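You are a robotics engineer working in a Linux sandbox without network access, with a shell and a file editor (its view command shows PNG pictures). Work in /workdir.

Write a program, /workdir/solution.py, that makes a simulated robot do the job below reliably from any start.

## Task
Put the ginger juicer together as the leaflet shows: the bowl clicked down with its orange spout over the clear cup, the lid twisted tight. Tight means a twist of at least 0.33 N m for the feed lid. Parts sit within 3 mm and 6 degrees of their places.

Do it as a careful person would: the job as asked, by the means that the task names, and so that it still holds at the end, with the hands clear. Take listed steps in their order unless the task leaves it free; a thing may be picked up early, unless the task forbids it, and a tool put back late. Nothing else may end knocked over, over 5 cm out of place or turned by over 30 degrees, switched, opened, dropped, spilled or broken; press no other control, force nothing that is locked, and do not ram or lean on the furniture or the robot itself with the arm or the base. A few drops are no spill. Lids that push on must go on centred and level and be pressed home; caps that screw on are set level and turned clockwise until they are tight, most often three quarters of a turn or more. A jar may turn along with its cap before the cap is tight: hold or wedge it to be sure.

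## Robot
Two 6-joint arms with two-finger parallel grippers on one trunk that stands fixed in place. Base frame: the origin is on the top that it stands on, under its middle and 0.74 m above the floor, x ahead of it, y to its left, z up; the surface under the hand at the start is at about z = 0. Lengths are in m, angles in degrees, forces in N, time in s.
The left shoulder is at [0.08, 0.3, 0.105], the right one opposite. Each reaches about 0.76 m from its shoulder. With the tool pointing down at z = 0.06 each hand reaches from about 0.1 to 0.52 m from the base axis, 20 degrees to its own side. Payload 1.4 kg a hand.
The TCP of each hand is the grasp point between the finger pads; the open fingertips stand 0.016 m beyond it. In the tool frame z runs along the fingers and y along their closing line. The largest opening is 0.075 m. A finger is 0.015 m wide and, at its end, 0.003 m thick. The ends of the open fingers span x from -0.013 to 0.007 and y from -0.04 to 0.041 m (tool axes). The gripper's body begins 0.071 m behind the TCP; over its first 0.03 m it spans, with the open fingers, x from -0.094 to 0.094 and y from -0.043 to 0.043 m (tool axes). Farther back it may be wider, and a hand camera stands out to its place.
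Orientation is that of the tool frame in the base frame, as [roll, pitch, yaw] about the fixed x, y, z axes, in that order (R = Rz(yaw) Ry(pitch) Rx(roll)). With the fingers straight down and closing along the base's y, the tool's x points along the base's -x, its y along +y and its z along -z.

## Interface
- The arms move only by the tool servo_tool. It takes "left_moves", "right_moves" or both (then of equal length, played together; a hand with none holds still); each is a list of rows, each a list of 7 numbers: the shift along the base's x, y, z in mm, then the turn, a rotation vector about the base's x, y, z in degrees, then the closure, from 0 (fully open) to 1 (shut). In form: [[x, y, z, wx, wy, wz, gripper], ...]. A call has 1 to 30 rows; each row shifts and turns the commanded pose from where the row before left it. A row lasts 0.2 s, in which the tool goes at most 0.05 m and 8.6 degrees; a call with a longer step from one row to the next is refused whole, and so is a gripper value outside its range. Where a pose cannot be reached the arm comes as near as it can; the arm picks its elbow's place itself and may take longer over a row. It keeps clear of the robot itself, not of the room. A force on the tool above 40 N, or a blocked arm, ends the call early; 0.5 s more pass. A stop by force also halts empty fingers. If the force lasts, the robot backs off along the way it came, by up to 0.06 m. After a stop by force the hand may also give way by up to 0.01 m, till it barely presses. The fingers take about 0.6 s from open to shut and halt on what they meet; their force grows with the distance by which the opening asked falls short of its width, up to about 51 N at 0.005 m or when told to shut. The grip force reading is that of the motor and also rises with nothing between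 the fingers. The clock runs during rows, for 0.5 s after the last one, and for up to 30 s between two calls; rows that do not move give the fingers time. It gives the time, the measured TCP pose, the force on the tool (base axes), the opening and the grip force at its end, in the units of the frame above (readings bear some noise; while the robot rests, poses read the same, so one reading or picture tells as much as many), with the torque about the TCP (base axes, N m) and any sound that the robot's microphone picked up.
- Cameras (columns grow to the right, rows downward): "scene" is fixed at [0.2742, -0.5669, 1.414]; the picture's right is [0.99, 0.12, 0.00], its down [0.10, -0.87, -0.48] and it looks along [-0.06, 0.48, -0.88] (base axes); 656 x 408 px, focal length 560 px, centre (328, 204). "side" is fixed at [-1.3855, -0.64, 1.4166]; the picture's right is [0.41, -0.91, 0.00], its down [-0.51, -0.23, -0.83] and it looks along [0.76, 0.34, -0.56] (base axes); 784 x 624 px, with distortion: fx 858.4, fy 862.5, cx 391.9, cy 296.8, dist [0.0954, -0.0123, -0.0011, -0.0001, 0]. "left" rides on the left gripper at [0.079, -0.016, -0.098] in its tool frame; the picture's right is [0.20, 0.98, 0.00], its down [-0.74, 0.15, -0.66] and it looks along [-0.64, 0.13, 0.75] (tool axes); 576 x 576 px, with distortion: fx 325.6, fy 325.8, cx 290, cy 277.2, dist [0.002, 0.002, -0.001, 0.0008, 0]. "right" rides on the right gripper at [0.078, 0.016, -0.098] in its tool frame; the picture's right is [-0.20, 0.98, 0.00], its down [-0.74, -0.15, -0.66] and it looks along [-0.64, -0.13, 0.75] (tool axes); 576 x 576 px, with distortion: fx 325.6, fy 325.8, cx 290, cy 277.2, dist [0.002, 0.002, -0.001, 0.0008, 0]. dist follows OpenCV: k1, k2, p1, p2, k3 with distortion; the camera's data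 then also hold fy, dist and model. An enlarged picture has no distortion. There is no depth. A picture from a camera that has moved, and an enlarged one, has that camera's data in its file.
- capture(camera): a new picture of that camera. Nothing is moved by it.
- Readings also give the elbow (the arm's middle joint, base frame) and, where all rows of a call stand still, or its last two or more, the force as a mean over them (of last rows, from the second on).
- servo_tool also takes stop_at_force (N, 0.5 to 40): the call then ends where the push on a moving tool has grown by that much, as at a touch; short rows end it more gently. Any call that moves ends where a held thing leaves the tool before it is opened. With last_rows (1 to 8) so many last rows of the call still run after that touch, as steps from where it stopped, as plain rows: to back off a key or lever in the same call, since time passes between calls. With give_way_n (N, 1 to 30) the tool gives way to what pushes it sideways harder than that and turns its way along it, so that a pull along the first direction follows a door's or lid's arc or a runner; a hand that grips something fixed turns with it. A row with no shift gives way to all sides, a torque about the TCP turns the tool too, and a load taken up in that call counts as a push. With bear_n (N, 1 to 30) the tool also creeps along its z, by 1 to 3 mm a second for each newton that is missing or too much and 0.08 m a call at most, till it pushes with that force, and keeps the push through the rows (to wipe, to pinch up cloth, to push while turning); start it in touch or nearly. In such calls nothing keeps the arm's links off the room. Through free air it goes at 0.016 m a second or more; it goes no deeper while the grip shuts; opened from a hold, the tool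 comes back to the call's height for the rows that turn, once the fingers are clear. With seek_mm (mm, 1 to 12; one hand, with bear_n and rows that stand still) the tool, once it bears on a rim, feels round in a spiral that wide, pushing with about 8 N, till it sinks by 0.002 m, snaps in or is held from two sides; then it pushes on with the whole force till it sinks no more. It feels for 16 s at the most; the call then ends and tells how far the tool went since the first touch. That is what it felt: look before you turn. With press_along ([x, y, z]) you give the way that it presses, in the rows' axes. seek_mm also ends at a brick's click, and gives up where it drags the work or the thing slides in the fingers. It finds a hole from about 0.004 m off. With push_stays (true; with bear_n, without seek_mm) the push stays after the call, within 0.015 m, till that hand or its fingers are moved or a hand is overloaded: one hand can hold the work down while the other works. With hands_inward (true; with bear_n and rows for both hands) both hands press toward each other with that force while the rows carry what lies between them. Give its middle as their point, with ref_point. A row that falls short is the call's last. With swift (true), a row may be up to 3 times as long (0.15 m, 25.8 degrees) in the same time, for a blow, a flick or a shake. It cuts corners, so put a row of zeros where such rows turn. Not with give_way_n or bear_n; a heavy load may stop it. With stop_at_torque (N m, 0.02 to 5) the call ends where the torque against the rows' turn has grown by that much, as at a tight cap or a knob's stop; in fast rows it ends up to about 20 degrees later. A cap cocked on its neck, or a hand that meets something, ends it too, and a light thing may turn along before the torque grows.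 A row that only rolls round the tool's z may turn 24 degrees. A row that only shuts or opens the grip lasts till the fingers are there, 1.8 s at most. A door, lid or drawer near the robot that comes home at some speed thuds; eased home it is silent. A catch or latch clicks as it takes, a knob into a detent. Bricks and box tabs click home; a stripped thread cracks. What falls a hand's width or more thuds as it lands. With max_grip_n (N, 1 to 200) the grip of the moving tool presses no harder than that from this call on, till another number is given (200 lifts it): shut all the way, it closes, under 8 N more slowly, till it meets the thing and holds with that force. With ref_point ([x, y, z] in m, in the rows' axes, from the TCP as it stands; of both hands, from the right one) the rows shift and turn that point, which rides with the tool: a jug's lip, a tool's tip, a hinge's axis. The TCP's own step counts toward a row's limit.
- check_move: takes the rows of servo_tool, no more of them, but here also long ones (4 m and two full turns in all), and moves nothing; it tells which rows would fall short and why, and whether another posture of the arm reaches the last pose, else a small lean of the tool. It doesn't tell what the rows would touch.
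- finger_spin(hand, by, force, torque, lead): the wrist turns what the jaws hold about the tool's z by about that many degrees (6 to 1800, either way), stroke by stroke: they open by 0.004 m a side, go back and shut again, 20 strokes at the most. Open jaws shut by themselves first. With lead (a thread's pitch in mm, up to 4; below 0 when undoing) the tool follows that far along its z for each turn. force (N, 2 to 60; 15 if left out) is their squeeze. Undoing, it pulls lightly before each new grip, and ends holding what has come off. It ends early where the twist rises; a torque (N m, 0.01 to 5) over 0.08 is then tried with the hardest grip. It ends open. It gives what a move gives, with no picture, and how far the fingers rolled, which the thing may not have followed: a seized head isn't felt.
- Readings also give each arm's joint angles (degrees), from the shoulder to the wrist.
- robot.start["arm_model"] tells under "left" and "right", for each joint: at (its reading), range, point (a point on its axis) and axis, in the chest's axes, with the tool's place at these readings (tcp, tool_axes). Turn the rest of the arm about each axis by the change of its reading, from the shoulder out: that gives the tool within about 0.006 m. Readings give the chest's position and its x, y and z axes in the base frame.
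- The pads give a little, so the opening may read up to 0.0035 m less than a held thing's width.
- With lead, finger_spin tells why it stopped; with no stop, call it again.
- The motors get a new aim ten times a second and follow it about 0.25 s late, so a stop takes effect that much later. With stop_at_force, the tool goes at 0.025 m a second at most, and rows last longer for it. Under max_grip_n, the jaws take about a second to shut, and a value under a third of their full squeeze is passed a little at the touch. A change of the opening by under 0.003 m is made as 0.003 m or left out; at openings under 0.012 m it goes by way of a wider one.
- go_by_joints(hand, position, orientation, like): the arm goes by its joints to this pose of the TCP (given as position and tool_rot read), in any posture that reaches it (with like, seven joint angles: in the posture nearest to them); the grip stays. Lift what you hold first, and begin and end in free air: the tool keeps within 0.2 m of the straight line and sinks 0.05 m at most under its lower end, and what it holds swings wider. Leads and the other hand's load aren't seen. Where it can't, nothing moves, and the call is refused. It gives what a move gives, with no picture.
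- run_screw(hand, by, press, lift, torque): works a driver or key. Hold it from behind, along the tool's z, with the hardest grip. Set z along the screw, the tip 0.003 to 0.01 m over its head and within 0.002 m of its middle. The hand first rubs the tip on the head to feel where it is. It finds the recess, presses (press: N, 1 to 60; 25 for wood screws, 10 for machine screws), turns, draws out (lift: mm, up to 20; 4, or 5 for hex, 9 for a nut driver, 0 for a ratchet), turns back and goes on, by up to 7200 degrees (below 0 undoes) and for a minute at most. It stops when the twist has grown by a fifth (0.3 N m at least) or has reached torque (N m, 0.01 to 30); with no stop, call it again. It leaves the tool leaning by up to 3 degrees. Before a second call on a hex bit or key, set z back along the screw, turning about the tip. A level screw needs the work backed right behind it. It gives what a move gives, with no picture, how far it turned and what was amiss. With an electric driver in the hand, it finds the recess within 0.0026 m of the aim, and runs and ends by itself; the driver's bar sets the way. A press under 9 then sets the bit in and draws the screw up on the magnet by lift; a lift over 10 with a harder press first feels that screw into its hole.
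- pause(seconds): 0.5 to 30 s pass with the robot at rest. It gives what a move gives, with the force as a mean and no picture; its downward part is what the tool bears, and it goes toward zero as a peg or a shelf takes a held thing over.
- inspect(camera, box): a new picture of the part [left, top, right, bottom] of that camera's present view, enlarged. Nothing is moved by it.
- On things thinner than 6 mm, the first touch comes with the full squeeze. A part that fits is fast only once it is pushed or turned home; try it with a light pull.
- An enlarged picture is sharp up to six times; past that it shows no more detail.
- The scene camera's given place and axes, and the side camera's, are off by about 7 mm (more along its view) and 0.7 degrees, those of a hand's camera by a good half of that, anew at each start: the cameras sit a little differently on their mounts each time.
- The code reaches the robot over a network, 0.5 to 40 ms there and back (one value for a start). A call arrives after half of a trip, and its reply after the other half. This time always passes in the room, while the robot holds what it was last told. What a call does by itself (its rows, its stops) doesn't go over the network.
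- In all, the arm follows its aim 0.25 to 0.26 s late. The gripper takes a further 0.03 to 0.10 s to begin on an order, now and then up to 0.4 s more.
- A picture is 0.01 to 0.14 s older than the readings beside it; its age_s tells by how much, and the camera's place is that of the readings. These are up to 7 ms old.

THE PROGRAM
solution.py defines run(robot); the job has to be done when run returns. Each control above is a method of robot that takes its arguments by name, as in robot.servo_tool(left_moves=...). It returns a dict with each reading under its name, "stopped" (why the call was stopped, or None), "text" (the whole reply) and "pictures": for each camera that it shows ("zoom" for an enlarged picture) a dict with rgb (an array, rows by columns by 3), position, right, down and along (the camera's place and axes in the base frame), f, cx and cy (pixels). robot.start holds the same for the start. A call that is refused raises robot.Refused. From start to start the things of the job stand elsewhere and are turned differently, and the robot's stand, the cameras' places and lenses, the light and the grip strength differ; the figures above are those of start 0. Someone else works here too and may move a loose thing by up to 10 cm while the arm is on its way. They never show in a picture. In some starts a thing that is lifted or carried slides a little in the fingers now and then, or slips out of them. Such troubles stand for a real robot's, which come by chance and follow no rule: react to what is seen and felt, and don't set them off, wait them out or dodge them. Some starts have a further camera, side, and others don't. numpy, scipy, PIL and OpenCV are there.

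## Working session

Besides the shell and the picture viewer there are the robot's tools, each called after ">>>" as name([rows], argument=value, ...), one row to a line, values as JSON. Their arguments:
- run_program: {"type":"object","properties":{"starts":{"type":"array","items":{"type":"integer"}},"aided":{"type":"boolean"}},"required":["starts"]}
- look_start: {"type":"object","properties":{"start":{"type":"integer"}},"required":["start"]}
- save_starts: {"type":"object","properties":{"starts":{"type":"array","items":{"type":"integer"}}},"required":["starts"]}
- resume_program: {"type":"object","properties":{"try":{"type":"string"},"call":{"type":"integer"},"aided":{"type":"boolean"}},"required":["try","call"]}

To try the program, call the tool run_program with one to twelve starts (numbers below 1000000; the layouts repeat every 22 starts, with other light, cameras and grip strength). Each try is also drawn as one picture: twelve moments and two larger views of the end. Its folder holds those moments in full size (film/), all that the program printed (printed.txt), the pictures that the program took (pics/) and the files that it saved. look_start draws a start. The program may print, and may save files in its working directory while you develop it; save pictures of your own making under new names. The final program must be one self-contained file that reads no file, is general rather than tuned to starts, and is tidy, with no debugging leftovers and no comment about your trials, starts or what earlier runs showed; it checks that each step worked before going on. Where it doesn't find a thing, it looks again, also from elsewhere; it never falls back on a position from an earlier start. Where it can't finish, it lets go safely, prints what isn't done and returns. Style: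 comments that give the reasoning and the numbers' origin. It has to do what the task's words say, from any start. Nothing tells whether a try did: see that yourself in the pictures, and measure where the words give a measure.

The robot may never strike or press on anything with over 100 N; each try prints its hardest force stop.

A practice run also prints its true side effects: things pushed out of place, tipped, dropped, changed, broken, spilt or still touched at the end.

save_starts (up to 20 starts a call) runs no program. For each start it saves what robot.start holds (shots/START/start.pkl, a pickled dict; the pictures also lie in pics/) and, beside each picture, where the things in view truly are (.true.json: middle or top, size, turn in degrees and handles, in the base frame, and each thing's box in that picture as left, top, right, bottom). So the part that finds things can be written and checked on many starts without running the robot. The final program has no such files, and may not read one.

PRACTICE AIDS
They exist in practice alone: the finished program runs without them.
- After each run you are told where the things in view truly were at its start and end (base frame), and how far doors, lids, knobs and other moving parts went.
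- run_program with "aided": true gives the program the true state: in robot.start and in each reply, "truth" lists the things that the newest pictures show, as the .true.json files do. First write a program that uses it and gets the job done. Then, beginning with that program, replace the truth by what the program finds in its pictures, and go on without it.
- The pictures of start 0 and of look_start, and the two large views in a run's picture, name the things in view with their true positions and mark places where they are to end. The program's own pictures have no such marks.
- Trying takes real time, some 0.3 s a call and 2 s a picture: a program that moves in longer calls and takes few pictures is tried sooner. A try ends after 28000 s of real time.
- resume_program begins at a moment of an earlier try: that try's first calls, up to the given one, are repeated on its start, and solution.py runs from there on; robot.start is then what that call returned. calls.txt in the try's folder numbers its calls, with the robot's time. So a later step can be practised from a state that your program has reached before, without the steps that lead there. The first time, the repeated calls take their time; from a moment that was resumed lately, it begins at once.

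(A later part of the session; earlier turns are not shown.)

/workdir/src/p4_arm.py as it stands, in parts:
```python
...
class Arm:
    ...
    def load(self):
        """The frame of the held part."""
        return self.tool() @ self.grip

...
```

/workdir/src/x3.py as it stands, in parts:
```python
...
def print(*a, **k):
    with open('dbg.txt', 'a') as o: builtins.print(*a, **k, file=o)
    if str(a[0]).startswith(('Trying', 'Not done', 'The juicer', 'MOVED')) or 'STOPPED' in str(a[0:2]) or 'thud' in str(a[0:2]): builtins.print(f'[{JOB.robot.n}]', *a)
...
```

```bash
cd /workdir/src; cat p8_job.py p9_job.py
```

```text
# ---------------------------------------------------------------------------------------------
# Taking and setting down
# ---------------------------------------------------------------------------------------------

# How a part may have slid between the pads: in their plane, and turning about their closing line.
SLIDES = twist(grid(np.arange(-12, 13, 3) * MM, [0], np.arange(-6, 19, 3) * MM, [0], np.arange(-24, 25, 3) * DEG, [0]))
LEAST_SUPPORT = 0.2  # with less of its outline borne out, a part is not where it is thought to be


class Handling(Cell):
    def __init__(self, robot):
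        super().__init__(robot)
        self.mounted = []
        self.lost = {}  # where each part was last that has slipped from the fingers or been moved

    def settle(self):
        """A picture is up to 0.14 s older than its readings, so the arms must be at rest for it."""
        reply = self.robot.pause(seconds=0.5)
        for arm in self.arms:
            arm.read(reply)

    def face(self, arm, points, wish, room=None):
        """Brings the camera to where it sees the most of these points; wish rates the postures further."""
        if arm.closure:
            arm.open_to(FULL_WIDTH)
        room = room or self.room(arm)
        postures = self.viewpoints(arm, points.mean(0)[None], (0.2, 0.42), (3, 75), 26)
        merit = 2 * self.in_sight(arm, postures, points).mean(1) + wish(postures)
        best = self.best_free(arm, postures, merit, room)
        eyes = arm.camera(postures[best])[:, None, None, :3, 3]
        # Lines of sight start 60 mm out from the points, clear of the thing that these lie on.
        rays = points[::4, None] + np.arange(0.06, 0.2, 0.025)[:, None] * unit(eyes - points[::4, None])
        hidden = np.array([(np.minimum(room.distance(ray, room.tubes), room.distance_to_balls(ray, *room.others)) < 0)
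                           .any(1).mean() for ray in rays])
        self.go_to_first(arm, postures[best[np.argsort(2 * hidden - merit[best])]])

    def look_again(self, arm, name, near):
        """Whether the part and its neighbours still are where they were. Those that are not are lost."""
        points = carry(self.poses[name], part_balls(name)[:, :3])
        self.face(arm, points, lambda postures: sharpness(arm.camera(postures), points[:1])[:, 0]
                  - length(postures - near) / (200 * DEG))
        self.views = self.pictures(arm)
        loose = {other: loose_spread(other, 4, 0.3) for other in PARTS if other not in self.mounted}
        result = fit(self.views, self.poses, loose, reach=6 * MM, camera_spread=spread(2, 0.4))
        gone = [other for other in loose if result.support[other] < LEAST_SUPPORT
                and (other == name or result.seen[other] > 0.6)]
        if name not in gone and on_table(self.poses[name]):
            self.poses[name] = standing(result.poses[name])
        self.lost.update({other: self.poses.pop(other) for other in gone})
        return not gone

    def post_observer(self, arm, part, target, tools):
        """Brings the other camera beside the target, clear of the arm's way down to these tool frames.

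        Returns the point that it is to watch, or None if there is no room for it.
        """
        observer = self.other(arm)
        room = self.room(observer, without=[part.name])
        for posture in arm.posture(tools):
            room.add(arm, posture, arm.hand())
        mouth = raised(target, part.gates[0][0] * MM)
        ring = BULK[part.name][:, 3].max() * spin(2, TURNS[::3])[:, :, 0]
        points = np.vstack([carry(mouth, ring + z * UP) for z in (-0.04, 0, 0.04)])
        own = unit((arm.camera() - target)[:2, 3])

        def wish(postures):
            # Best is close by, a little from above, and square to the other camera's line of sight.
            way = (observer.camera(postures) - mouth)[:, :3, 3]
            return -0.5 * abs(unit(way[:, :2]) @ own) - abs(unit(way)[:, 2] - 0.35) - 2 * length(way)

        try:
            self.face(observer, points, wish, room)
        except NoWay:
            return None
        return mouth[:3, 3] + 25 * MM * UP

    def measure(self, views, name, guess):
        """A part's pose and its support, fitted from a guess. With two cameras, the juicer serves as the gauge."""
        gauges = [other for other in ("base", "bowl", "cage", "lid") if other != name and other in ("base", *self.mounted)]
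        options = dict(anchors=gauges) if len(views) > 1 else dict(camera_spread=spread(0, 0))
        result = fit(views, {**self.poses, name: guess}, {name: loose_spread(name, 3, 2)}, **options)
        return result.poses[name], result.support[name]

    def pictures(self, arm, focus=None):
        """The arm's own view and, given a point, the other camera's enlarged view of that."""
        self.settle()
        return [self.picture(arm)] + ([] if focus is None else [self.picture(self.other(arm), focus, 0.11)])

    def watch(self, arm, focus=None, trust=1.0):
        """Measures where the held part is, and so how it sits in the hand; whether it could be made out.

        With a trust under 1, the new measure is averaged with the old one.
        """
        name, views, expected = arm.held, self.pictures(arm, focus), arm.load()
        if not arm.holds():
            raise Trouble(f"the {name} has slipped from the fingers")
        pose, support = self.measure(views, name, expected)
        pose = expected @ twist(trust * untwist(inverse(expected) @ pose))
        slid = arm.tool() @ np.vstack([np.eye(4)[None], SLIDES]) @ arm.grip
        scores = scan(views[:1], name, {name: expected}, inverse(expected) @ slid, 2 * MM)
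        if scores.max() > 1.2 * scores[0]:
            # Against a busy background some slide always fits a little better, so it has to fit clearly better.
            other, more = self.measure(views, name, slid[scores.argmax()])
            if more > 1.2 * support + 0.05:
                pose, support = other, more
        if support > LEAST_SUPPORT:
            arm.grip = inverse(arm.tool()) @ pose
        return support > LEAST_SUPPORT

    def reach(self, arm, part, grip, short=0.0):
        """Brings the open fingers down round a part, or so much short of that; returns where the part is."""
        tool = self.poses[part.name] @ inverse(grip)
        arm.open_to(part.opening * MM)
        self.travel(arm, arm.over(tool, headroom(part, self.poses[part.name], self.poses)))
        # With the fingertips 12 mm over the part, the camera gives its place in the hand's own terms.
        arm.glide(arm.line(raised(tool, height_of(part.name) - (part.tips - 12) * MM)))
        pose, support = self.measure(self.pictures(arm), part.name, self.poses[part.name])
        if support < LEAST_SUPPORT:
            raise Trouble(f"the {part.name} is no longer where it was")
        goal = raised(pose @ inverse(grip), short)
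        arm.glide(arm.line(goal))
        if (arm.tool() - goal)[2, 3] > 6 * MM:
            raise Trouble(f"the fingers came down on the {part.name}")
        return pose

    def grasp(self, arm, part, pose):
        arm.held, arm.grip, self.views = part.name, inverse(arm.tool()) @ pose, []
        arm.shut(part.force)
        if not arm.holds():
            raise Trouble(f"the fingers missed the {part.name}: they are {arm.width / MM:.0f} mm apart")

    def release(self, arm):
        """Takes the strain off the joints first, or the hand would spring aside with the part."""
        self.poses[arm.held] = arm.load()
        arm.glide([arm.q], learn=False)
        name, arm.held = arm.held, None
        arm.open_to(PARTS[name].opening * MM)

    def withdraw(self, arm):
        """Rises straight up until the hand is clear, or as far as the joints allow."""
        postures = arm.line(arm.tool(arm.over(arm.tool(), 0.16)), step=5 * MM)
        gaps = self.room(arm).clearance(np.vstack([arm.q, postures]), arm.hand())
        count = np.minimum(gaps, TRAVEL_MARGIN + 2 * MM).argmax()
        if count:
            arm.glide(postures[:count], learn=False)

    def take(self, arm, part, grip):
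        """Picks a part up. False if it, or a neighbour, turned out to be elsewhere."""
        lift = headroom(part, self.poses[part.name], self.poses)
        if not self.look_again(arm, part.name, arm.over(self.poses[part.name] @ inverse(grip), lift)):
            return False
        self.grasp(arm, part, self.reach(arm, part, grip))
        arm.glide(arm.line(arm.tool(arm.over(arm.tool(), lift))))
        self.watch(arm)
        return True

    def rate_place(self, arm, part, place):
        """How freely the held part can be set down at a place, turned by each of TURNS."""
        return rate_grips(arm, self.other(arm), part, place, turned(arm.grip, -TURNS), self.poses)

    def bring(self, arm, part, target, any_way_round):
        """Carries the held part over the target; returns that, turned as suits the arm where this is free."""
        merit = within(self.rate_place(arm, part, target), part.swing)
        best = (2 * merit + within(merit, 1)).argmax() if any_way_round else 0
        if merit[best] < -0.1:
            raise NoWay(f"the {part.name} cannot be set down as it lies in the hand")
        target = turned(target, TURNS[best])
        self.travel(arm, arm.over(target @ inverse(arm.grip), headroom(part, target, self.poses)))
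        return target

    def put_down(self, arm, part, place, any_way_round=True):
        place = self.bring(arm, part, place, any_way_round)
        self.watch(arm)
        arm.carry_to(raised(place, 15 * MM))
        # Far from the base the table's height is known to 2 mm; the soft joints take up the rest.
        arm.carry_to(raised(place, -1 * MM), learn=False)
        self.release(arm)
        self.poses[part.name] = standing(self.poses[part.name])
        self.withdraw(arm)


# ---------------------------------------------------------------------------------------------
# The job
# ---------------------------------------------------------------------------------------------

def offset(pose, target):
    """How far a pose is off the target: across its axis, in height, and in lean."""
    way = (pose - target)[:3, 3]
    return length(way[:2]), way[2], lean(pose)


LID_TRAVEL = 3.5 * MM  # down its thread, from loose to tight


class Job(Handling):
    def __init__(self, robot):
        super().__init__(robot)
        self.twisted, self.free_run = 0.0, []  # how far the lid has been turned; the moments read while it ran free

    def pass_gate(self, arm, part, target, focus, gate, play):
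        """Lines the held part up at this height over its place, then lowers it into what lies beneath."""
        depth = max(gate - 9.5 * MM, part.drop * MM)
        # The joints' friction is learnt over the first stages, so the last one ends within a millimetre.
        stages = [stage for stage in (32, 14, 6.5) if gate + (stage + 2) * MM < offset(arm.load(), target)[1]] + [0]
        for attempt in range(8):
            for stage in stages:
                arm.carry_to(raised(target, gate + stage * MM))
                seen = stage in (14, 0) and self.watch(arm, focus, trust=0.6 if attempt else 1.0)
            stages = (12, 6, 0)
            across, _, tilt = offset(arm.load(), target)
            if seen and across < play * (1 + 0.15 * attempt) and tilt < 2 * DEG:
                if depth < gate:
                    arm.carry_to(raised(target, depth), learn=False)
                print('GATE', part.name, attempt, round((offset(arm.load(), target)[1] - depth) / MM, 1)) #DEV
                if offset(arm.load(), target)[1] < depth + 3.5 * MM:
                    return
        raise Trouble(f"the {part.name} does not go in")

    def meet_hexagon(self, arm, target):
        """Sets the auger on the shaft's hexagon; returns the target turned to match.

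        The auger rests 21 mm over its place until it is within 12 degrees of the hexagon's turn.
        """
        for angle in np.array([0, 7, 14, 21, 28, -7, -14, -21, -28]) * DEG:
            arm.carry_to(raised(turned(target, angle), 21 * MM), push=4, learn=False)
            if offset(arm.load(), target)[1] < 17.5 * MM:
                break
        else:
            raise Trouble("the auger does not find the shaft's hexagon")
        print('HEX', angle / DEG, offset(arm.load(), target)[1] / MM) #DEV
        # To get to the middle of that play: lightly held, so that the fingers slip, on to its end, then back by half.
        way = -1 if angle > 0 else 1
        arm.carry_to(raised(turned(target, angle), 6 * MM), learn=False)
        arm.shut(12)
        arm.carry_to(raised(turned(target, angle + way * 28 * DEG), 4 * MM), learn=False)
        print('HEX end', arm.moment, arm.width / MM); JOB.robot.capture(camera=self.other(arm).name); print(true_rel('auger')) #DEV
        return turned(target, angle + way * 15 * DEG)

    def sits(self, arm, part, target, focus):
        """Whether the part that has been let go lies in its place."""
        views = self.pictures(arm, focus)
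        pose, support = max((self.measure(views, part.name, guess) for guess in (target, self.poses[part.name])),
                            key=lambda result: result[1])
        # Its top is what shows best. A part that is held up by a rim lies 4 mm or more too high.
        top = frame(p=height_of(part.name) * UP)
        across, height, tilt = offset(pose @ top, target @ top)
        turn = abs(wrap(heading(pose) - heading(target))) * (part.name == "bowl")
        print('SITS', part.name, across / MM, height / MM, tilt / DEG, support) #DEV
        good = (support > LEAST_SUPPORT and across < 4.5 * MM and abs(height) < 3.5 * MM
                and tilt < part.slant * DEG and turn < 5 * DEG)
        self.poses[part.name] = target if good else pose
        return good

    def set_in(self, arm, part):
        """Takes the held part to its place and lets it go there; whether it has come to sit."""
        target = self.bring(arm, part, place_of(part.name, self.poses["base"]), part.name != "bowl")
        heights = np.array([0, 0.5]) * headroom(part, target, self.poses)
        focus = self.post_observer(arm, part, target, raised(target, heights) @ inverse(arm.grip))
        self.watch(arm)
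        for gate, play in part.gates:
            self.pass_gate(arm, part, target, focus, gate * MM, play * MM)
        if part.name == "auger":
            target = self.meet_hexagon(arm, target)
        if part.drop < part.gates[-1][0]:
            arm.carry_to(raised(target, part.drop * MM), learn=False)
        self.release(arm)
        self.withdraw(arm)
        return self.sits(arm, part, target, focus)

    def mount(self, part):
        """Takes a part to its place, or one stage nearer; whether it is there."""
        self.get_ready()
        if part.name in self.mounted:
            return True
        arm, grip, stopover = plan(self.arms, part, self.poses)
        print('PLAN', part.name, arm.name, round(180 - lean(grip) / DEG), None if stopover is None else stopover[:2, 3]) #DEV
        if self.take(arm, part, grip):
            if stopover is not None:
                self.put_down(arm, part, stopover, part.name != "bowl")
            elif self.set_in(arm, part):
                self.mounted.append(part.name)
        return part.name in self.mounted

    def click_bowl(self):
        """Pushes the bowl down until its catch is heard. That takes about 20 N, or 30 N as commanded."""
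        def clicked():
            return any("snap" in arm.heard for arm in self.arms)

        self.get_ready()
        if not clicked():
            arm, grip = best_grip(self.arms, BOWL_FLOOR, rate_both(self.arms, BOWL_FLOOR, self.poses["bowl"], self.poses))
            tool = self.reach(arm, BOWL_FLOOR, grip, short=5 * MM) @ inverse(grip)
            for push in (15, 24, 32, 40, 48):
                arm.glide(arm.line(tool), push=push, learn=False)
                print('PUSH', push, arm.force, arm.heard) #DEV
                if clicked():
                    break
            arm.glide(arm.line(raised(tool, 10 * MM)), learn=False)
        return clicked()

    def stroke(self, arm):
        """Turns the held lid clockwise by up to 80 degrees; whether its stop was felt.

        The lid runs free for 60 degrees. Over the next 30 its twist grows to about 0.35 N m, and
        there it stops hard. The joints' friction shows in the reading, so the free run is the zero.
        """
        held, angle, stiff = arm.load(), 0.0, 0.0
        while angle < 78 * DEG:
            # At the stop, each degree adds 0.3 N m.
            step = (8 if self.twisted < 40 * DEG else 4 if stiff == 0 and self.twisted < 76 * DEG else 1.5) * DEG
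            angle, self.twisted = angle + step, self.twisted + step
            # The hand follows the lid down its thread.
            arm.carry_to(raised(turned(held, -angle), (arm.load() - held)[2, 3]), push=3, learn=False)
            moment = arm.moment[2] + np.cross((arm.tool() - held)[:3, 3], arm.force)[2]
            if self.twisted < 42 * DEG:
                self.free_run.append(moment)
            twisting = moment - min(np.median(self.free_run), 0.25)  # friction alone stays under 0.25 N m
            stiff = stiff + step if twisting > 0.3 else 0.0
            print(f'TWIST {self.twisted / DEG:.0f} read {wrap(heading(held) - heading(arm.load())) / DEG:.0f} z {(arm.load() - held)[2, 3] / MM:.1f} M {moment:.2f} {twisting:.2f}', arm.force) #DEV
            # Weak fingers slip at the stop before they reach 0.65 N m.
            if twisting > 0.65 or (stiff > 30 * DEG and twisting > 0.4):
                return True
        return False

    def tighten_lid(self):
        """Turns the lid, stroke by stroke, up to its stop; whether it is tight and level."""
        lid = PARTS["lid"]
        if not self.mount(lid):
            return False
        # A stroke of 80 degrees is 4 columns to either side of its middle.
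        arm, grip = best_grip(self.arms, lid, within(rate_both(self.arms, lid, self.poses["lid"], self.poses), 4))
        grip = turned(grip, -40 * DEG)
        start = self.reach(arm, lid, grip)
        for _ in range(4):
            self.grasp(arm, lid, start)
            stopped = self.stroke(arm)
            if stopped and self.twisted < 45 * DEG:
                # So early a stop means that it is cocked: it is turned back, to be set on anew.
                arm.carry_to(start, learn=False)
                self.release(arm)
                self.mounted.remove("lid")
                self.twisted, self.free_run = 0.0, []
                raise Trouble("the lid jams")
            self.release(arm)
            if stopped:
                self.withdraw(arm)
                return self.sits(arm, lid, raised(place_of("lid", self.poses["base"]), -LID_TRAVEL), None)
            back = np.linspace(wrap(heading(self.poses["lid"]) - heading(start)), 0, 20)
            arm.glide(arm.posture(turned(start, back[1:]) @ inverse(grip)))
        return False

    def clear_hands(self):
        """Gets both hands empty and out of the way, whatever has gone before."""
        for arm in self.arms:
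            name = arm.held
            if name in self.mounted:
                self.release(arm)
            elif name and not arm.holds():
                self.release(arm)
                self.lost[name] = self.poses.pop(name)
            self.withdraw(arm)
        for arm in self.arms:
            if arm.held:
                with suppress(NoWay):
                    self.park(self.other(arm))
                part = PARTS[arm.held]
                places = free_places(part.name, self.poses)
                self.put_down(arm, part, max(places, key=lambda place: self.rate_place(arm, part, place).max()))
        self.park_both()
        return True

    def get_ready(self):
        """Clears the hands and finds whatever is not known."""
        self.clear_hands()
        # Bold things come first, since what is found cannot be mistaken for a later one.
        for name in ("leaflet", "lid", "cage", "strainer", "pulp cup", "bowl", "pusher", "auger", "juice cup"):
            if name in self.lost:
                self.seek(name, around(self.lost.pop(name)[:3, 3], 0.14))
            elif name not in self.poses:
                self.seek(name, LEAFLET_AREA if name == "leaflet" else TABLE)
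        self.park_both()

    def steps(self):
        yield "find the juicer's base", self.survey
        for part in PARTS.values():
            yield f"set the {part.name} in its place", partial(self.mount, part)
            if part.name == "bowl":
                yield "click the bowl down", self.click_bowl
            if part.name == "lid":
                yield "twist the lid tight", self.tighten_lid

    def carry_out(self, text, step):
        """Repeats a step until it reports that it has worked; whether it did."""
        for _ in range(8):
            try:
                if step():
                    return True
            except (Trouble, self.robot.Refused) as trouble:
                print(f"Trying to {text}: {trouble}.")
        return False


def run(robot):
    job = Job(robot)
    steps = list(job.steps())
    while steps and job.carry_out(*steps[0]):
        steps.pop(0)
    if not job.carry_out("take the hands clear", job.clear_hands):
        steps.append(("take the hands clear", None))
    print("Not done: " + "; ".join(text for text, _ in steps) + "." if steps else "The juicer is put together.")
```

```bash
cd /workdir/src; cat dev.py x3.py go.sh build.sh rep.sh t21.py show.py ed.py dv.py; ls; free -m
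```

```text
# ======================================= DEV ==========================================
import pickle, time, os, sys
np.set_printoptions(precision=2, suppress=True, linewidth=200)
NAMES={'pulp cup':'pulp cup','juice cup':'juice cup','wiper cage':'cage','cone strainer':'strainer','juicer auger':'auger','juicer pusher':'pusher','juicer bowl':'bowl','feed lid':'lid','juicer base':'base'}
class Spy:
    def __init__(s, robot, n=0): s.robot, s.start, s.n, s.truth, s.last = robot, robot.start, n, {}, None
    def __getattr__(s, k):
        f = getattr(s.robot, k)
        if not callable(f) or k == 'Refused': return f
        def call(**kw):
            r = f(**kw); s.n += 1; s.last = r if 'left_position' in r else s.last
            with open('log.txt', 'a') as o:
                o.write(f"--- {s.n} {k} " + ' '.join(f"{a}={len(b) if a.endswith('moves') else b}" for a, b in kw.items()) + ' by ' + '<'.join(sys._getframe(i).f_code.co_name for i in range(1, 5)) + '\n')
                if k not in ('capture', 'inspect'):
                    o.write('\n'.join(l for l in r['text'].splitlines() if not l.startswith(('chest', 'left_elbow', 'right_elbow', 'truth'))) + '\n')
            for t in r.get('truth') or ():
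                nm = NAMES.get(t['name'], t['name']); old = s.truth.get(nm)
                if old and JOB and nm not in s.__dict__.setdefault('handled', set()) | {a.held for a in JOB.arms} and length(np.subtract(old[1]['centre'], t['centre'])) > .004:
                    print(f"MOVED {nm} between {old[0]} and {s.n}: {old[1]['centre']} -> {t['centre']} tilt {t['tilt']} mounted {nm in JOB.mounted}")
                s.truth[nm] = (s.n, t)
                if JOB and nm not in {a.held for a in JOB.arms}: s.__dict__.setdefault('handled', set()).discard(nm)
            if JOB: s.__dict__.setdefault('handled', set()).update(a.held for a in JOB.arms)
            if r.get('stopped'): print(f'  [{s.n}] STOPPED', r['stopped'])
            for line in r['text'].splitlines():
                if any(w in line.lower() for w in ('sound', 'click', 'thud', 'crack', 'heard')): print(f'  [{s.n}] {line}')
            return r
        return call
def dots(im, uv, c=(255, 0, 255), r=6):
    for p in uv: cv2.circle(im, (int(p[0] * 8), int(p[1] * 8)), r, c, -1, cv2.LINE_AA, 3)
def overlay(v, poses, names, step=0.005):
    im = np.ascontiguousarray(v.image[..., ::-1].clip(0, 255).astype(np.uint8))
    for n, c in zip(names, [(255, 0, 255), (255, 255, 0), (0, 255, 0), (0, 255, 255), (0, 0, 255), (255, 0, 0)] * 3):
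        P, *_ = outline(n, poses, v.camera, step); uv = v.project(carry(inverse(v.camera) @ poses[n], P)); dots(im, uv[v.shows(uv)], c)
    return im
JOB = None; KEEP = False
def rel(T):
    """pose relative to base in world-like axes, mm / deg"""
    b = JOB.poses['base']; R = spin(2, heading(b) + np.pi / 2); p = R.T @ (T - b)[:3, 3]; z = R.T @ T[:3, 2]
    return f"({p[0]/MM:.1f},{p[1]/MM:.1f},{p[2]/MM:.1f}) lean({z[0]/DEG:.1f},{z[1]/DEG:.1f}) yaw {wrap(heading(T)-heading(b))/DEG:.1f}"
def true_rel(name):
    tr = JOB.robot.truth
    if name not in tr or 'base' not in tr: return ''
    n, t = tr[name]; b = tr['base'][1]
    return f"| true[{n}] ({(t['centre'][0]-b['centre'][0])/MM:.0f},{(t['centre'][1]-b['centre'][1])/MM:.0f},{t['foot_top_z'][0]/MM:.0f}..{t['foot_top_z'][1]/MM:.0f}) tilt {t['tilt']} yaw {wrap((t['yaw']-b['yaw'])*DEG)/DEG:.0f}"
_fit = fit
def fit(views, poses, loose, anchors=(), **k):
    r = _fit(views, poses, loose, anchors, **k)
    callers = [sys._getframe(i).f_code.co_name for i in (1, 2, 3, 4)]; caller = next(c for c in callers if c not in ('<listcomp>', 'measure', '<genexpr>'))
    if caller not in ('refined', 'find', 'seek') and JOB:
        n = JOB.robot.n
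        for name in loose:
            if name not in BULK or (len(loose) > 1 and r.seen[name] < 0.3): continue
            d = untwist(inverse(poses[name]) @ r.poses[name])
            print(f"  [{n}] {caller} {name} {rel(r.poses[name])} sup {r.support[name]:.2f}/{r.seen[name]:.1f} moved {length(d[:3])/MM:.1f}mm {length(d[3:])/DEG:.1f}d",
                  ' '.join(f"{a}:{r.support[a]:.2f}/{r.seen[a]:.1f}" for a in anchors), true_rel(name))
        cv2.imwrite(f'fit_{n:04d}.jpg', np.hstack([overlay(v, r.poses, [*loose, *anchors]) for v in views[-3:]]))
        if KEEP:
            pickle.dump(dict(views=[pack(v) for v in views],
                             poses=poses, loose=loose, anchors=anchors, k=k, arms=[(a.errors, a.mount) for a in JOB.arms], result=r.poses, truth=dict(JOB.robot.truth)), open(f'fit_{n:04d}.pkl', 'wb'))
    return r
_find = find
def pack(v): return dict(arm=v.arm.name, q=v.q, image=v.image.astype(np.float16), focal=v.focal, centre=v.centre, distortion=v.distortion, free=np.packbits(v.free))
def find(views, name, known, area):
    p = _find(views, name, known, area)
    if p is None:
        pickle.dump(dict(views=[pack(v) for v in views], poses=known, name=name, area=area, arms=[(a.errors, a.mount) for a in JOB.arms], truth=dict(JOB.robot.truth)), open(f'find_{JOB.robot.n:04d}.pkl', 'wb'))
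    print(f'  [{JOB.robot.n}] find {name} in {len(views)} views:', 'NONE' if p is None else rel(p), true_rel(name))
    return p
_play = Arm.play
def play(self, commands, *a, **k):
    with open('log.txt', 'a') as o: o.write(f"=== play {self.name} from {self.command / DEG} via {len(commands)}: " + ' '.join(str(np.round(c / DEG, 1)) for c in list(commands)[-4:]) + '\n')
    return _play(self, commands, *a, **k)
Arm.play = play
_glide = Arm.glide
def glide(self, postures, *a, **k):
    reply = _glide(self, postures, *a, **k)
    d = (self.tool() - self.tool(postures[-1]))[:3, 3] / MM
    with open('log.txt', 'a') as o: o.write(f"=== MISS {self.name} {self.held} {(self.q - postures[-1]) / DEG} mm {d} lead {self.lead.ravel() / DEG}\n")
    return reply
Arm.glide = glide
def checkpoint(label, **extra):
    j = JOB; n = j.robot.n
    arms = [{k: v for k, v in vars(a).items() if k not in ('robot', 'window')} for a in j.arms]
    pickle.dump(dict(n=n, arms=arms, job={k: v for k, v in vars(j).items() if k not in ('robot', 'arms', 'views', 'sightings')}, packed=[pack(v) for v in j.views] if len(j.views) > 10 else [], truth=j.robot.truth, extra=extra), open(f'state_{n}.pkl', 'wb'))
    print(f'== checkpoint {label}: call {n}')
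def begin(robot, state=None):
    global JOB
    spy = Spy(robot); extra = {}
    if state:
        spy.start = dict(robot.start)
        if len(spy.start.get('pictures') or {}) < 2 or 'left' not in spy.start['pictures'] or 'right' not in spy.start['pictures']:
            spy.start['pictures'] = pickle.load(open('/workdir/shots/0/start.pkl', 'rb'))['pictures']
        if 'left_position' not in spy.start: spy.start.update({k: v for k, v in robot.pause(seconds=0.5).items() if k != 'pictures'}); spy.n += 1
    JOB = Job(spy)
    if state:
        D = pickle.load(open(state, 'rb')); spy.n += D['n']; spy.truth = D['truth']; vars(JOB).update(D['job']); extra = D['extra']
        for a, d in zip(JOB.arms, D['arms']): vars(a).update(d)
        for d in D.get('packed', ()):
            v = View.__new__(View); v.__dict__.update(d); v.arm = JOB.arms[d['arm'] == 'right']; v.image = d['image'].astype(np.float32)
            v.free = np.unpackbits(d['free'])[:v.image[..., 0].size].reshape(v.image.shape[:2]); v.fields = {}; JOB.views.append(v)
    return JOB, extra
def force(arm):
    r = JOB.robot.last
    return f"F {np.array(r[arm.name+'_wrist_force'])} M {np.array(r[arm.name+'_moment'])} w {arm.width/MM:.1f} g {r[arm.name+'_finger_force']}"
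import builtins, traceback
def print(*a, **k):
    with open('dbg.txt', 'a') as o: builtins.print(*a, **k, file=o)
    if str(a[0]).startswith(('Trying', 'Not done', 'The juicer', 'MOVED')) or 'STOPPED' in str(a[0:2]) or 'thud' in str(a[0:2]): builtins.print(f'[{JOB.robot.n}]', *a)
_co = Job.carry_out
def carry_out(self, text, step):
    if text in getattr(self, 'did', ()): return True
    r = _co(self, text, step)
    if r and 'clear' not in text: self.did = getattr(self, 'did', ()) + (text,)
    if 'base' in text: pickle.dump(dict(views=[pack(v) for v in self.views], poses=self.poses, arms=[(a.errors, a.mount) for a in JOB.arms], truth=dict(JOB.robot.truth)), open('survey.pkl', 'wb'))
    checkpoint(text + f' cpu {time.process_time():.0f}'); return r
Job.carry_out = carry_out
_run = run
def run(robot):
    global Job
    job, extra = begin(robot, STATE); J = Job
    job.__class__ = J; Job = lambda robot: job
    try: _run(robot)
    except Exception as e:
        print(traceback.format_exc()); builtins.print('CRASH', repr(e))
    finally: Job = J
#!/bin/sh
cd /workdir/src; ./build.sh dev.py x3.py; if [ -n "$1" ]; then echo "STATE = '$(ls /workdir/runs/$1*/state_$2.pkl)'" >> ../solution.py; else echo "STATE = None" >> ../solution.py; fi; tail -1 ../solution.py
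#!/bin/sh
cd /workdir/src; cat p[0-9]*.py "$@" > ../solution.py; python3 -c "import ast,sys; ast.parse(open('../solution.py').read())"
#!/bin/sh
# short report of run dirs
cd /workdir/runs; for d in "$@"; do echo "== $d"; grep -v "^  \[" $d/dbg.txt | grep -v "^TWIST\|^HEX e\|^| true" | awk '{printf "%s; ", $0}' | sed -E 's/([0-9]\.[0-9])[0-9]+/\1/g; s/== checkpoint [^:]*: call ([0-9]+);/\n[\1]/g; s/(GATE|SITS|PLAN) (juice cup|pulp cup|bowl|cage|strainer|auger|pusher|lid)/\1 \2/g; s/GATE [a-z ]+/G/g; s/SITS [a-z ]+/S /g; s/ None//g; s/PLAN //g; s/\[[- 0-9.]+\] ;//g' | tr -d '\n' | cut -c1-1500; echo; done
from dv import *
import resource
D=unpack(sys.argv[1]); T=true_poses(D); views=D['views']; known={'base':D['poses']['base']}
for name in ("leaflet", "lid", "cage", "strainer", "pulp cup", "bowl", "pusher", "auger", "juice cup"):
    t=time.time(); p=find(views,name,known,LEAFLET_AREA if name=='leaflet' else TABLE)
    print(name,round(time.time()-t,1),None if p is None else (p-T.get(name,p))[:2,3]/MM,resource.getrusage(0).ru_maxrss//1000)
    if p is not None: known[name]=p
import cv2,sys,numpy as np
d=sys.argv[1]; ims=[]
for n in sys.argv[2:]:
    im=cv2.imread(f'/workdir/runs/{d}/fit_{int(n):04d}.jpg'); ims+=[im[:,i:i+576] for i in range(0,im.shape[1],576)]
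cols=min(3,len(ims)) if len(ims)!=4 else 2
while len(ims)%cols: ims.append(ims[0]*0)
o=np.vstack([np.hstack(ims[i:i+cols]) for i in range(0,len(ims),cols)])
if o.shape[1]>1500: o=cv2.resize(o,None,fx=1500/o.shape[1],fy=1500/o.shape[1],interpolation=cv2.INTER_AREA)
cv2.imwrite('/tmp/a.png',o)
def sub(f,a,b):
    s=open(f).read(); assert s.count(a)==1,(f,a,s.count(a)); open(f,'w').write(s.replace(a,b))
def between(f,a,b,new):
    s=open(f).read(); i=s.index(a); j=s.index(b,i+1) if b else len(s); open(f,'w').write(s[:i]+new+s[j:])
import sys,pickle,time,glob,json; sys.path.insert(0,'/workdir')
from solution import *
from builtins import print
np.set_printoptions(precision=3, suppress=True, linewidth=220)
class Fake:
    Refused=KeyboardInterrupt
    def __init__(s,start): s.start=start
def dots(im,uv,c=(255,0,255),r=6):
    for p in uv: cv2.circle(im,(int(p[0]*8),int(p[1]*8)),r,c,-1,cv2.LINE_AA,3)
def draw(v,poses,names=None,step=0.004,mask=True):
    im=np.ascontiguousarray(v.image[...,::-1].clip(0,255).astype(np.uint8))
    if mask: im[cv2.morphologyEx(v.free,cv2.MORPH_GRADIENT,np.ones((2,2),np.uint8))>0]=(255,128,0)
    for n in names or poses:
        P,*_=outline(n,poses,v.camera,step); uv=v.project(carry(inverse(v.camera)@poses[n],P)); dots(im,uv[v.shows(uv)])
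    return im
def sheet(ims,cols,path='/tmp/a.png',size=None):
    if size: ims=[cv2.resize(i,(size,size*i.shape[0]//i.shape[1]),interpolation=cv2.INTER_AREA) for i in ims]
    ims=list(ims)
    while len(ims)%cols: ims.append(np.zeros_like(ims[0]))
    cv2.imwrite(path,np.vstack([np.hstack(ims[i:i+cols]) for i in range(0,len(ims),cols)]))
NAMES={'pulp cup':'pulp cup','juice cup':'juice cup','wiper cage':'cage','cone strainer':'strainer','juicer auger':'auger','juicer pusher':'pusher','juicer bowl':'bowl','feed lid':'lid','juicer base':'base','juicer leaflet':'leaflet'}
def truth(start):
    TR={t['name']:t for f in glob.glob(f'/workdir/shots/{start%22}/pics/*.true.json') for t in json.load(open(f))['things']}
    o={NAMES[n]:frame(spin(2,TR[n]['yaw']*DEG),[*TR[n]['centre'][:2],0]) for n in NAMES if n in TR}
    o['leaflet']=turned(o['leaflet'],np.pi/2)@frame(p=(-.090,0,0)); return o
class Sim:
    """kinematic stand-in for the robot"""
    def __init__(s,start):
        s.start=start; s.T={h:frame(Rotation.from_euler('xyz',start[h+'_tool_rot'],degrees=True).as_matrix(),start[h+'_position']) for h in ('left','right')}
        s.w={h:.075 for h in s.T}; s.calls=0; s.rows=0; s.pics=0
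    def servo_tool(s,left_moves=None,right_moves=None,**k):
        s.calls+=1
        for h,m in (('left',left_moves),('right',right_moves)):
            for r in m or ():
                r=np.array(r); assert length(r[:3])<50 and length(r[3:6])<8.6,r; s.rows+=1
                s.T[h]=frame(Rotation.from_rotvec(r[3:6]*DEG).as_matrix()@s.T[h][:3,:3],s.T[h][:3,3]+r[:3]*MM); s.w[h]=.075*(1-r[6])
        o={'stopped':None,'text':''}
        for h in s.T: o.update({h+'_position':s.T[h][:3,3],h+'_tool_rot':Rotation.from_matrix(s.T[h][:3,:3]).as_euler('xyz',degrees=True),h+'_width':s.w[h]})
        return o
    def capture(s,camera): s.pics+=1; return s.start
def load_survey(path):
    D=pickle.load(open(path,'rb')); cell=Cell(Fake(D['start'])); views=[]
    for a,e,m in zip(cell.arms,D['errors'],D['mounts']):
        a.errors,a.mount=e,m; a.window=View(D['start']['pictures'][a.name],a); a.window.blank_out(FULL_WIDTH,np.zeros((0,4)))
    for cam,pic,st in D['log']:
        for a,(q,w) in zip(cell.arms,st): a.q,a.width=q,w
        cell.robot.capture=lambda camera:{'pictures':{cam:pic}}
        views.append(cell.picture(cell.arms[cam=='right']))
    cell.poses={'base':D['poses']['base']}; cell.views=views
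    st=int(path.split('start')[1].split('/')[0]); TR=truth(st); b=D['poses']['base']
    if abs(wrap(heading(b)-heading(TR['base'])))>1.5: b=turned(b,np.pi)
    A=b@inverse(TR['base'])
    return cell,{n:A@T for n,T in TR.items()}

def unpack(path):
    D=pickle.load(open(path,'rb')); st=pickle.load(open('/workdir/shots/0/start.pkl','rb')); cell=Cell(Fake(st)); views=[]
    for a,(e,m) in zip(cell.arms,D['arms']): a.errors,a.mount=e,m
    for d in D['views']:
        v=View.__new__(View); v.__dict__.update(d); v.arm=cell.arms[d['arm']=='right']; v.image=d['image'].astype(np.float32)
        v.free=np.unpackbits(d['free'])[:v.image[...,0].size].reshape(v.image.shape[:2]); v.fields={}; views.append(v)
    D['views']=views; D['cell']=cell
    return D
def true_poses(D):
    """truth in the calibrated frame"""
    T={n:frame(spin(2,t['yaw']*DEG),[*t['centre'][:2],t['foot_top_z'][0]]) for n,(k,t) in D['truth'].items() if n in BULK}
    A=D['poses']['base']@inverse(T['base']); return {n:A@x for n,x in T.items()}
def restore(path):
    D=pickle.load(open(path,'rb')); job=Job(Fake(pickle.load(open('/workdir/shots/0/start.pkl','rb')))); vars(job).update(D['job'])
    for a,d in zip(job.arms,D['arms']): vars(a).update(d)
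    def travel(arm,goal):
        job.room(arm).route(goal,job.rng); arm.q=goal.copy()
    job.travel=travel
    for a in job.arms: a.open_to=lambda w:None
    return job
build.sh
dev.py
dev_survey.py
dry.py
dv.py
ed.py
go.sh
p1_geometry.py
p2_shapes.py
p3_vision.py
p4_arm.py
p5_scene.py
p6_plan.py
p7_cell.py
p8_job.py
p9_job.py
rep.sh
show.py
t1.py
t10.py
t11.py
t12.py
t13.py
t14.py
t15.py
t16.py
t17.py
t18.py
t19.py
t2.py
t20.py
t21.py
t3.py
t4.py
t5.py
t6.py
t7.py
t8.py
t9.py
x1.py
x2.py
x3.py
               total        used        free      shared  buff/cache   available
Mem:            3984         330        3402          13         479        3654
Swap:              0           0           0
```

```bash
cd /workdir/runs; for d in 036_* 037_*; do echo "== $d"; grep "reach \(lid\|bowl\)\|sits lid" $d/dbg.txt | sed -E 's/\| true.*//' | awk '{ if ($0 ~ /,1[0-9][0-9]\./) print }' | cut -c1-140 | head -5; done; python3 - <<'E'
import json,glob
f=glob.glob('/workdir/shots/0/pics/*scene*.true.json')[0]
for t in json.load(open(f))['things']: print({k:v for k,v in t.items() if k not in('box',)})
E
```

```text
== 036_start48
  [362] reach bowl (-1.4,0.4,117.5) lean(0.5,0.1) yaw 0.1 sup 0.42/1.0 moved 2.9mm 0.5d  
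  [667] reach lid (-0.3,-1.3,176.2) lean(-0.3,-0.3) yaw 110.0 sup 0.46/0.4 moved 1.8mm 0.5d  
== 036_start61
  [393] reach bowl (0.3,0.6,116.7) lean(-0.1,0.2) yaw -1.7 sup 0.44/0.9 moved 1.9mm 1.7d  
  [595] reach lid (-1.6,-1.4,177.4) lean(-1.6,0.6) yaw 130.0 sup 0.34/0.6 moved 3.2mm 1.7d  
== 036_start62
  [222] reach bowl (-0.9,0.1,117.0) lean(0.4,0.0) yaw 0.1 sup 0.44/1.0 moved 2.2mm 0.4d  
  [416] reach lid (-1.0,-1.4,174.6) lean(0.1,-0.5) yaw 150.0 sup 0.49/0.3 moved 1.7mm 0.5d  
== 036_start66
  [217] reach bowl (-1.0,1.4,117.5) lean(0.4,0.0) yaw 0.0 sup 0.46/1.0 moved 3.1mm 0.4d  
  [514] reach lid (-0.1,-0.4,177.6) lean(-0.1,-0.2) yaw 150.0 sup 0.57/0.5 moved 2.7mm 0.2d  
== 037_start67
  [245] reach bowl (-0.5,-2.2,116.7) lean(0.2,0.3) yaw -0.4 sup 0.50/0.9 moved 2.8mm 0.5d  
  [486] sits lid (-0.3,0.2,175.2) lean(-0.1,-0.1) yaw 120.0 sup 0.59/1.4 moved 0.4mm 0.1d base:0.69/0.4 bowl:0.26/0.9 cage:0.27/1.0 
  [486] sits lid (-0.4,0.3,175.3) lean(-0.1,-0.1) yaw 119.6 sup 0.59/1.4 moved 6.9mm 0.2d base:0.70/0.4 bowl:0.26/0.9 cage:0.27/1.0 
  [496] reach lid (-0.8,1.2,176.4) lean(1.7,0.2) yaw 120.0 sup 0.35/0.6 moved 2.0mm 1.7d  
  [530] sits lid (1.6,1.2,172.5) lean(-0.2,0.1) yaw -0.0 sup 0.36/0.5 moved 2.2mm 0.2d  
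== 037_start68
  [222] reach bowl (-0.9,0.8,117.6) lean(0.1,-0.3) yaw -1.9 sup 0.38/0.9 moved 2.8mm 2.0d  
  [414] sits lid (0.2,-0.3,174.9) lean(-0.2,-0.1) yaw 150.0 sup 0.45/1.5 moved 0.4mm 0.2d base:0.46/0.3 bowl:0.23/1.0 cage:0.42/0.9 
  [414] sits lid (0.2,-0.3,175.0) lean(-0.2,-0.1) yaw 150.0 sup 0.45/1.5 moved 4.3mm 0.3d base:0.46/0.3 bowl:0.23/1.0 cage:0.42/0.9 
  [426] reach lid (0.0,-0.6,175.5) lean(-0.0,-0.4) yaw 150.0 sup 0.58/0.4 moved 0.7mm 0.4d  
  [467] sits lid (0.6,-0.9,170.5) lean(0.0,0.2) yaw 0.0 sup 0.40/0.5 moved 1.4mm 0.2d  
== 037_start69
  [222] reach bowl (-1.5,1.1,116.5) lean(0.6,-0.2) yaw -2.7 sup 0.37/1.0 moved 2.4mm 2.8d  
  [421] sits lid (-0.1,-0.0,175.0) lean(-0.2,-0.1) yaw 130.0 sup 0.49/1.6 moved 0.1mm 0.2d base:0.47/0.2 bowl:0.23/0.9 cage:0.38/0.8 
  [421] sits lid (-0.2,0.1,175.0) lean(-0.2,-0.1) yaw 130.2 sup 0.49/1.6 moved 7.3mm 0.4d base:0.48/0.2 bowl:0.23/0.9 cage:0.38/0.8 
  [431] reach lid (0.2,0.1,176.0) lean(-0.2,-0.5) yaw 130.0 sup 0.57/0.5 moved 1.1mm 0.5d  
  [468] sits lid (-0.2,0.3,171.1) lean(-0.1,-0.2) yaw 0.0 sup 0.55/0.5 moved 0.6mm 0.3d  
== 037_start71
  [217] reach bowl (-0.5,-1.7,116.9) lean(0.1,-0.1) yaw 0.6 sup 0.46/0.9 moved 2.6mm 0.6d  
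  [436] sits lid (-0.2,0.1,175.0) lean(-0.1,-0.0) yaw 120.0 sup 0.67/1.5 moved 0.2mm 0.1d base:0.51/0.3 bowl:0.20/1.0 cage:0.35/0.9 
  [436] sits lid (-0.2,0.2,175.1) lean(-0.1,-0.0) yaw 120.1 sup 0.67/1.5 moved 7.2mm 0.3d base:0.51/0.3 bowl:0.20/1.0 cage:0.35/0.9 
  [446] reach lid (0.1,0.8,176.9) lean(-0.0,0.5) yaw 120.0 sup 0.34/0.6 moved 2.0mm 0.5d  
  [482] sits lid (1.2,1.9,172.2) lean(-0.0,0.3) yaw -0.0 sup 0.38/0.5 moved 2.4mm 0.3d  
== 037_start72
== 037_start73
  [317] reach bowl (-0.8,-0.9,116.1) lean(0.4,0.3) yaw -1.5 sup 0.46/0.9 moved 1.6mm 1.5d  
  [527] sits lid (-0.1,0.0,175.0) lean(-0.2,-0.1) yaw 140.0 sup 0.51/1.5 moved 0.1mm 0.2d base:0.59/0.4 bowl:0.22/0.9 cage:0.27/1.0 
  [527] sits lid (-0.1,0.1,175.0) lean(-0.2,-0.1) yaw 139.9 sup 0.51/1.5 moved 5.8mm 0.2d base:0.59/0.4 bowl:0.23/0.9 cage:0.28/1.0 
  [537] reach lid (-1.5,-0.6,176.2) lean(-0.3,0.5) yaw 140.0 sup 0.34/0.6 moved 2.0mm 0.6d  
  [573] sits lid (-0.7,0.7,172.1) lean(-0.0,0.2) yaw -0.0 sup 0.32/0.6 moved 1.1mm 0.2d  
== 037_start74
  [222] reach bowl (-1.6,-1.1,116.9) lean(0.4,-0.0) yaw 1.3 sup 0.40/1.0 moved 2.7mm 1.3d  
  [429] sits lid (-0.4,0.8,175.3) lean(0.1,0.0) yaw 130.0 sup 0.57/1.6 moved 0.9mm 0.1d base:0.55/0.5 bowl:0.18/0.9 cage:0.25/1.0 
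  [429] sits lid (-0.4,0.9,175.4) lean(0.1,-0.0) yaw 129.8 sup 0.56/1.6 moved 6.7mm 0.1d base:0.55/0.5 bowl:0.17/0.9 cage:0.25/1.0 
  [440] reach lid (2.5,0.4,178.5) lean(-2.4,1.1) yaw 130.0 sup 0.30/0.6 moved 4.3mm 2.6d  
  [477] sits lid (1.4,0.0,173.1) lean(-0.6,0.6) yaw -0.0 sup 0.30/0.5 moved 2.1mm 0.8d  
== 037_start75
  [229] reach bowl (-1.7,-1.0,116.8) lean(0.5,-0.0) yaw -0.2 sup 0.48/1.0 moved 2.7mm 0.6d  
  [428] sits lid (-0.2,0.1,174.9) lean(-0.2,0.2) yaw 80.0 sup 0.67/1.6 moved 0.2mm 0.2d base:0.58/0.3 bowl:0.28/0.9 cage:0.45/1.0 
  [428] sits lid (-0.2,0.0,175.0) lean(-0.2,0.2) yaw 80.2 sup 0.67/1.6 moved 7.6mm 0.1d base:0.58/0.3 bowl:0.29/0.9 cage:0.44/1.0 
  [439] reach lid (-0.3,0.5,177.1) lean(-0.2,-0.2) yaw 80.0 sup 0.52/0.4 moved 2.2mm 0.3d  
  [479] sits lid (-0.2,0.7,172.5) lean(-0.2,-0.1) yaw 0.0 sup 0.45/0.4 moved 1.2mm 0.3d  
{'name': 'pulp cup', 'centre': [0.168, -0.106, 0.04], 'size': [0.057, 0.056, 0.08], 'yaw': -41.0, 'tilt': 0, 'foot_top_z': [0.0, 0.08]}
{'name': 'juice cup', 'centre': [0.204, 0.24, 0.04], 'size': [0.057, 0.056, 0.08], 'yaw': -98.0, 'tilt': 0, 'foot_top_z': [0.0, 0.08]}
{'name': 'wiper cage', 'centre': [0.204, 0.394, 0.035], 'size': [0.108, 0.108, 0.07], 'yaw': 160.0, 'tilt': 0, 'foot_top_z': [0.0, 0.07]}
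{'name': 'cone strainer', 'centre': [0.285, -0.097, 0.04], 'size': [0.094, 0.094, 0.08], 'yaw': -77.0, 'tilt': 0, 'foot_top_z': [0.0, 0.08]}
{'name': 'juicer auger', 'centre': [0.467, 0.026, 0.041], 'size': [0.066, 0.066, 0.082], 'yaw': -99.0, 'tilt': 0, 'foot_top_z': [0.0, 0.082]}
{'name': 'juicer pusher', 'centre': [0.103, 0.055, 0.042], 'size': [0.048, 0.048, 0.083], 'yaw': 109.0, 'tilt': 0, 'foot_top_z': [0.0, 0.083]}
{'name': 'juicer bowl', 'centre': [0.432, 0.357, 0.033], 'size': [0.213, 0.116, 0.066], 'yaw': -88.0, 'tilt': 0, 'foot_top_z': [0.0, 0.066]}
{'name': 'feed lid', 'centre': [0.489, -0.185, 0.05], 'size': [0.125, 0.125, 0.1], 'yaw': 1.0, 'tilt': 0, 'foot_top_z': [0.0, 0.1]}
{'name': 'cross bar', 'centre': [0.44, -0.42, 0.012], 'size': [0.194, 0.03, 0.024], 'yaw': -87.0, 'tilt': 0, 'foot_top_z': [0.0, 0.024]}
{'name': 'juicer base', 'centre': [0.33, 0.145, 0.076], 'size': [0.292, 0.152, 0.151], 'yaw': -90.0, 'tilt': 0, 'foot_top_z': [0.0, 0.151]}
{'name': 'drip pan', 'centre': [0.281, -0.396, 0.015], 'size': [0.116, 0.146, 0.03], 'yaw': -65.0, 'tilt': 0, 'foot_top_z': [0.0, 0.03]}
{'name': 'juicer leaflet', 'centre': [0.619, 0.145, 0.133], 'size': [0.42, 0.193, 0.265], 'yaw': -90.0, 'tilt': 0, 'foot_top_z': [0.0, 0.265]}
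{'name': 'honey press frame', 'centre': [0.33, -0.605, 0.08], 'size': [0.2, 0.135, 0.16], 'yaw': -90.0, 'tilt': 0, 'foot_top_z': [0.0, 0.16]}
{'name': 'spindle rest', 'centre': [0.462, -0.635, 0.02], 'size': [0.14, 0.044, 0.04], 'yaw': -90.0, 'tilt': 0, 'foot_top_z': [0.0, 0.04]}
{'name': 'honey press leaflet', 'centre': [0.619, -0.605, 0.133], 'size': [0.42, 0.193, 0.265], 'yaw': -90.0, 'tilt': 0, 'foot_top_z': [0.0, 0.265]}
```

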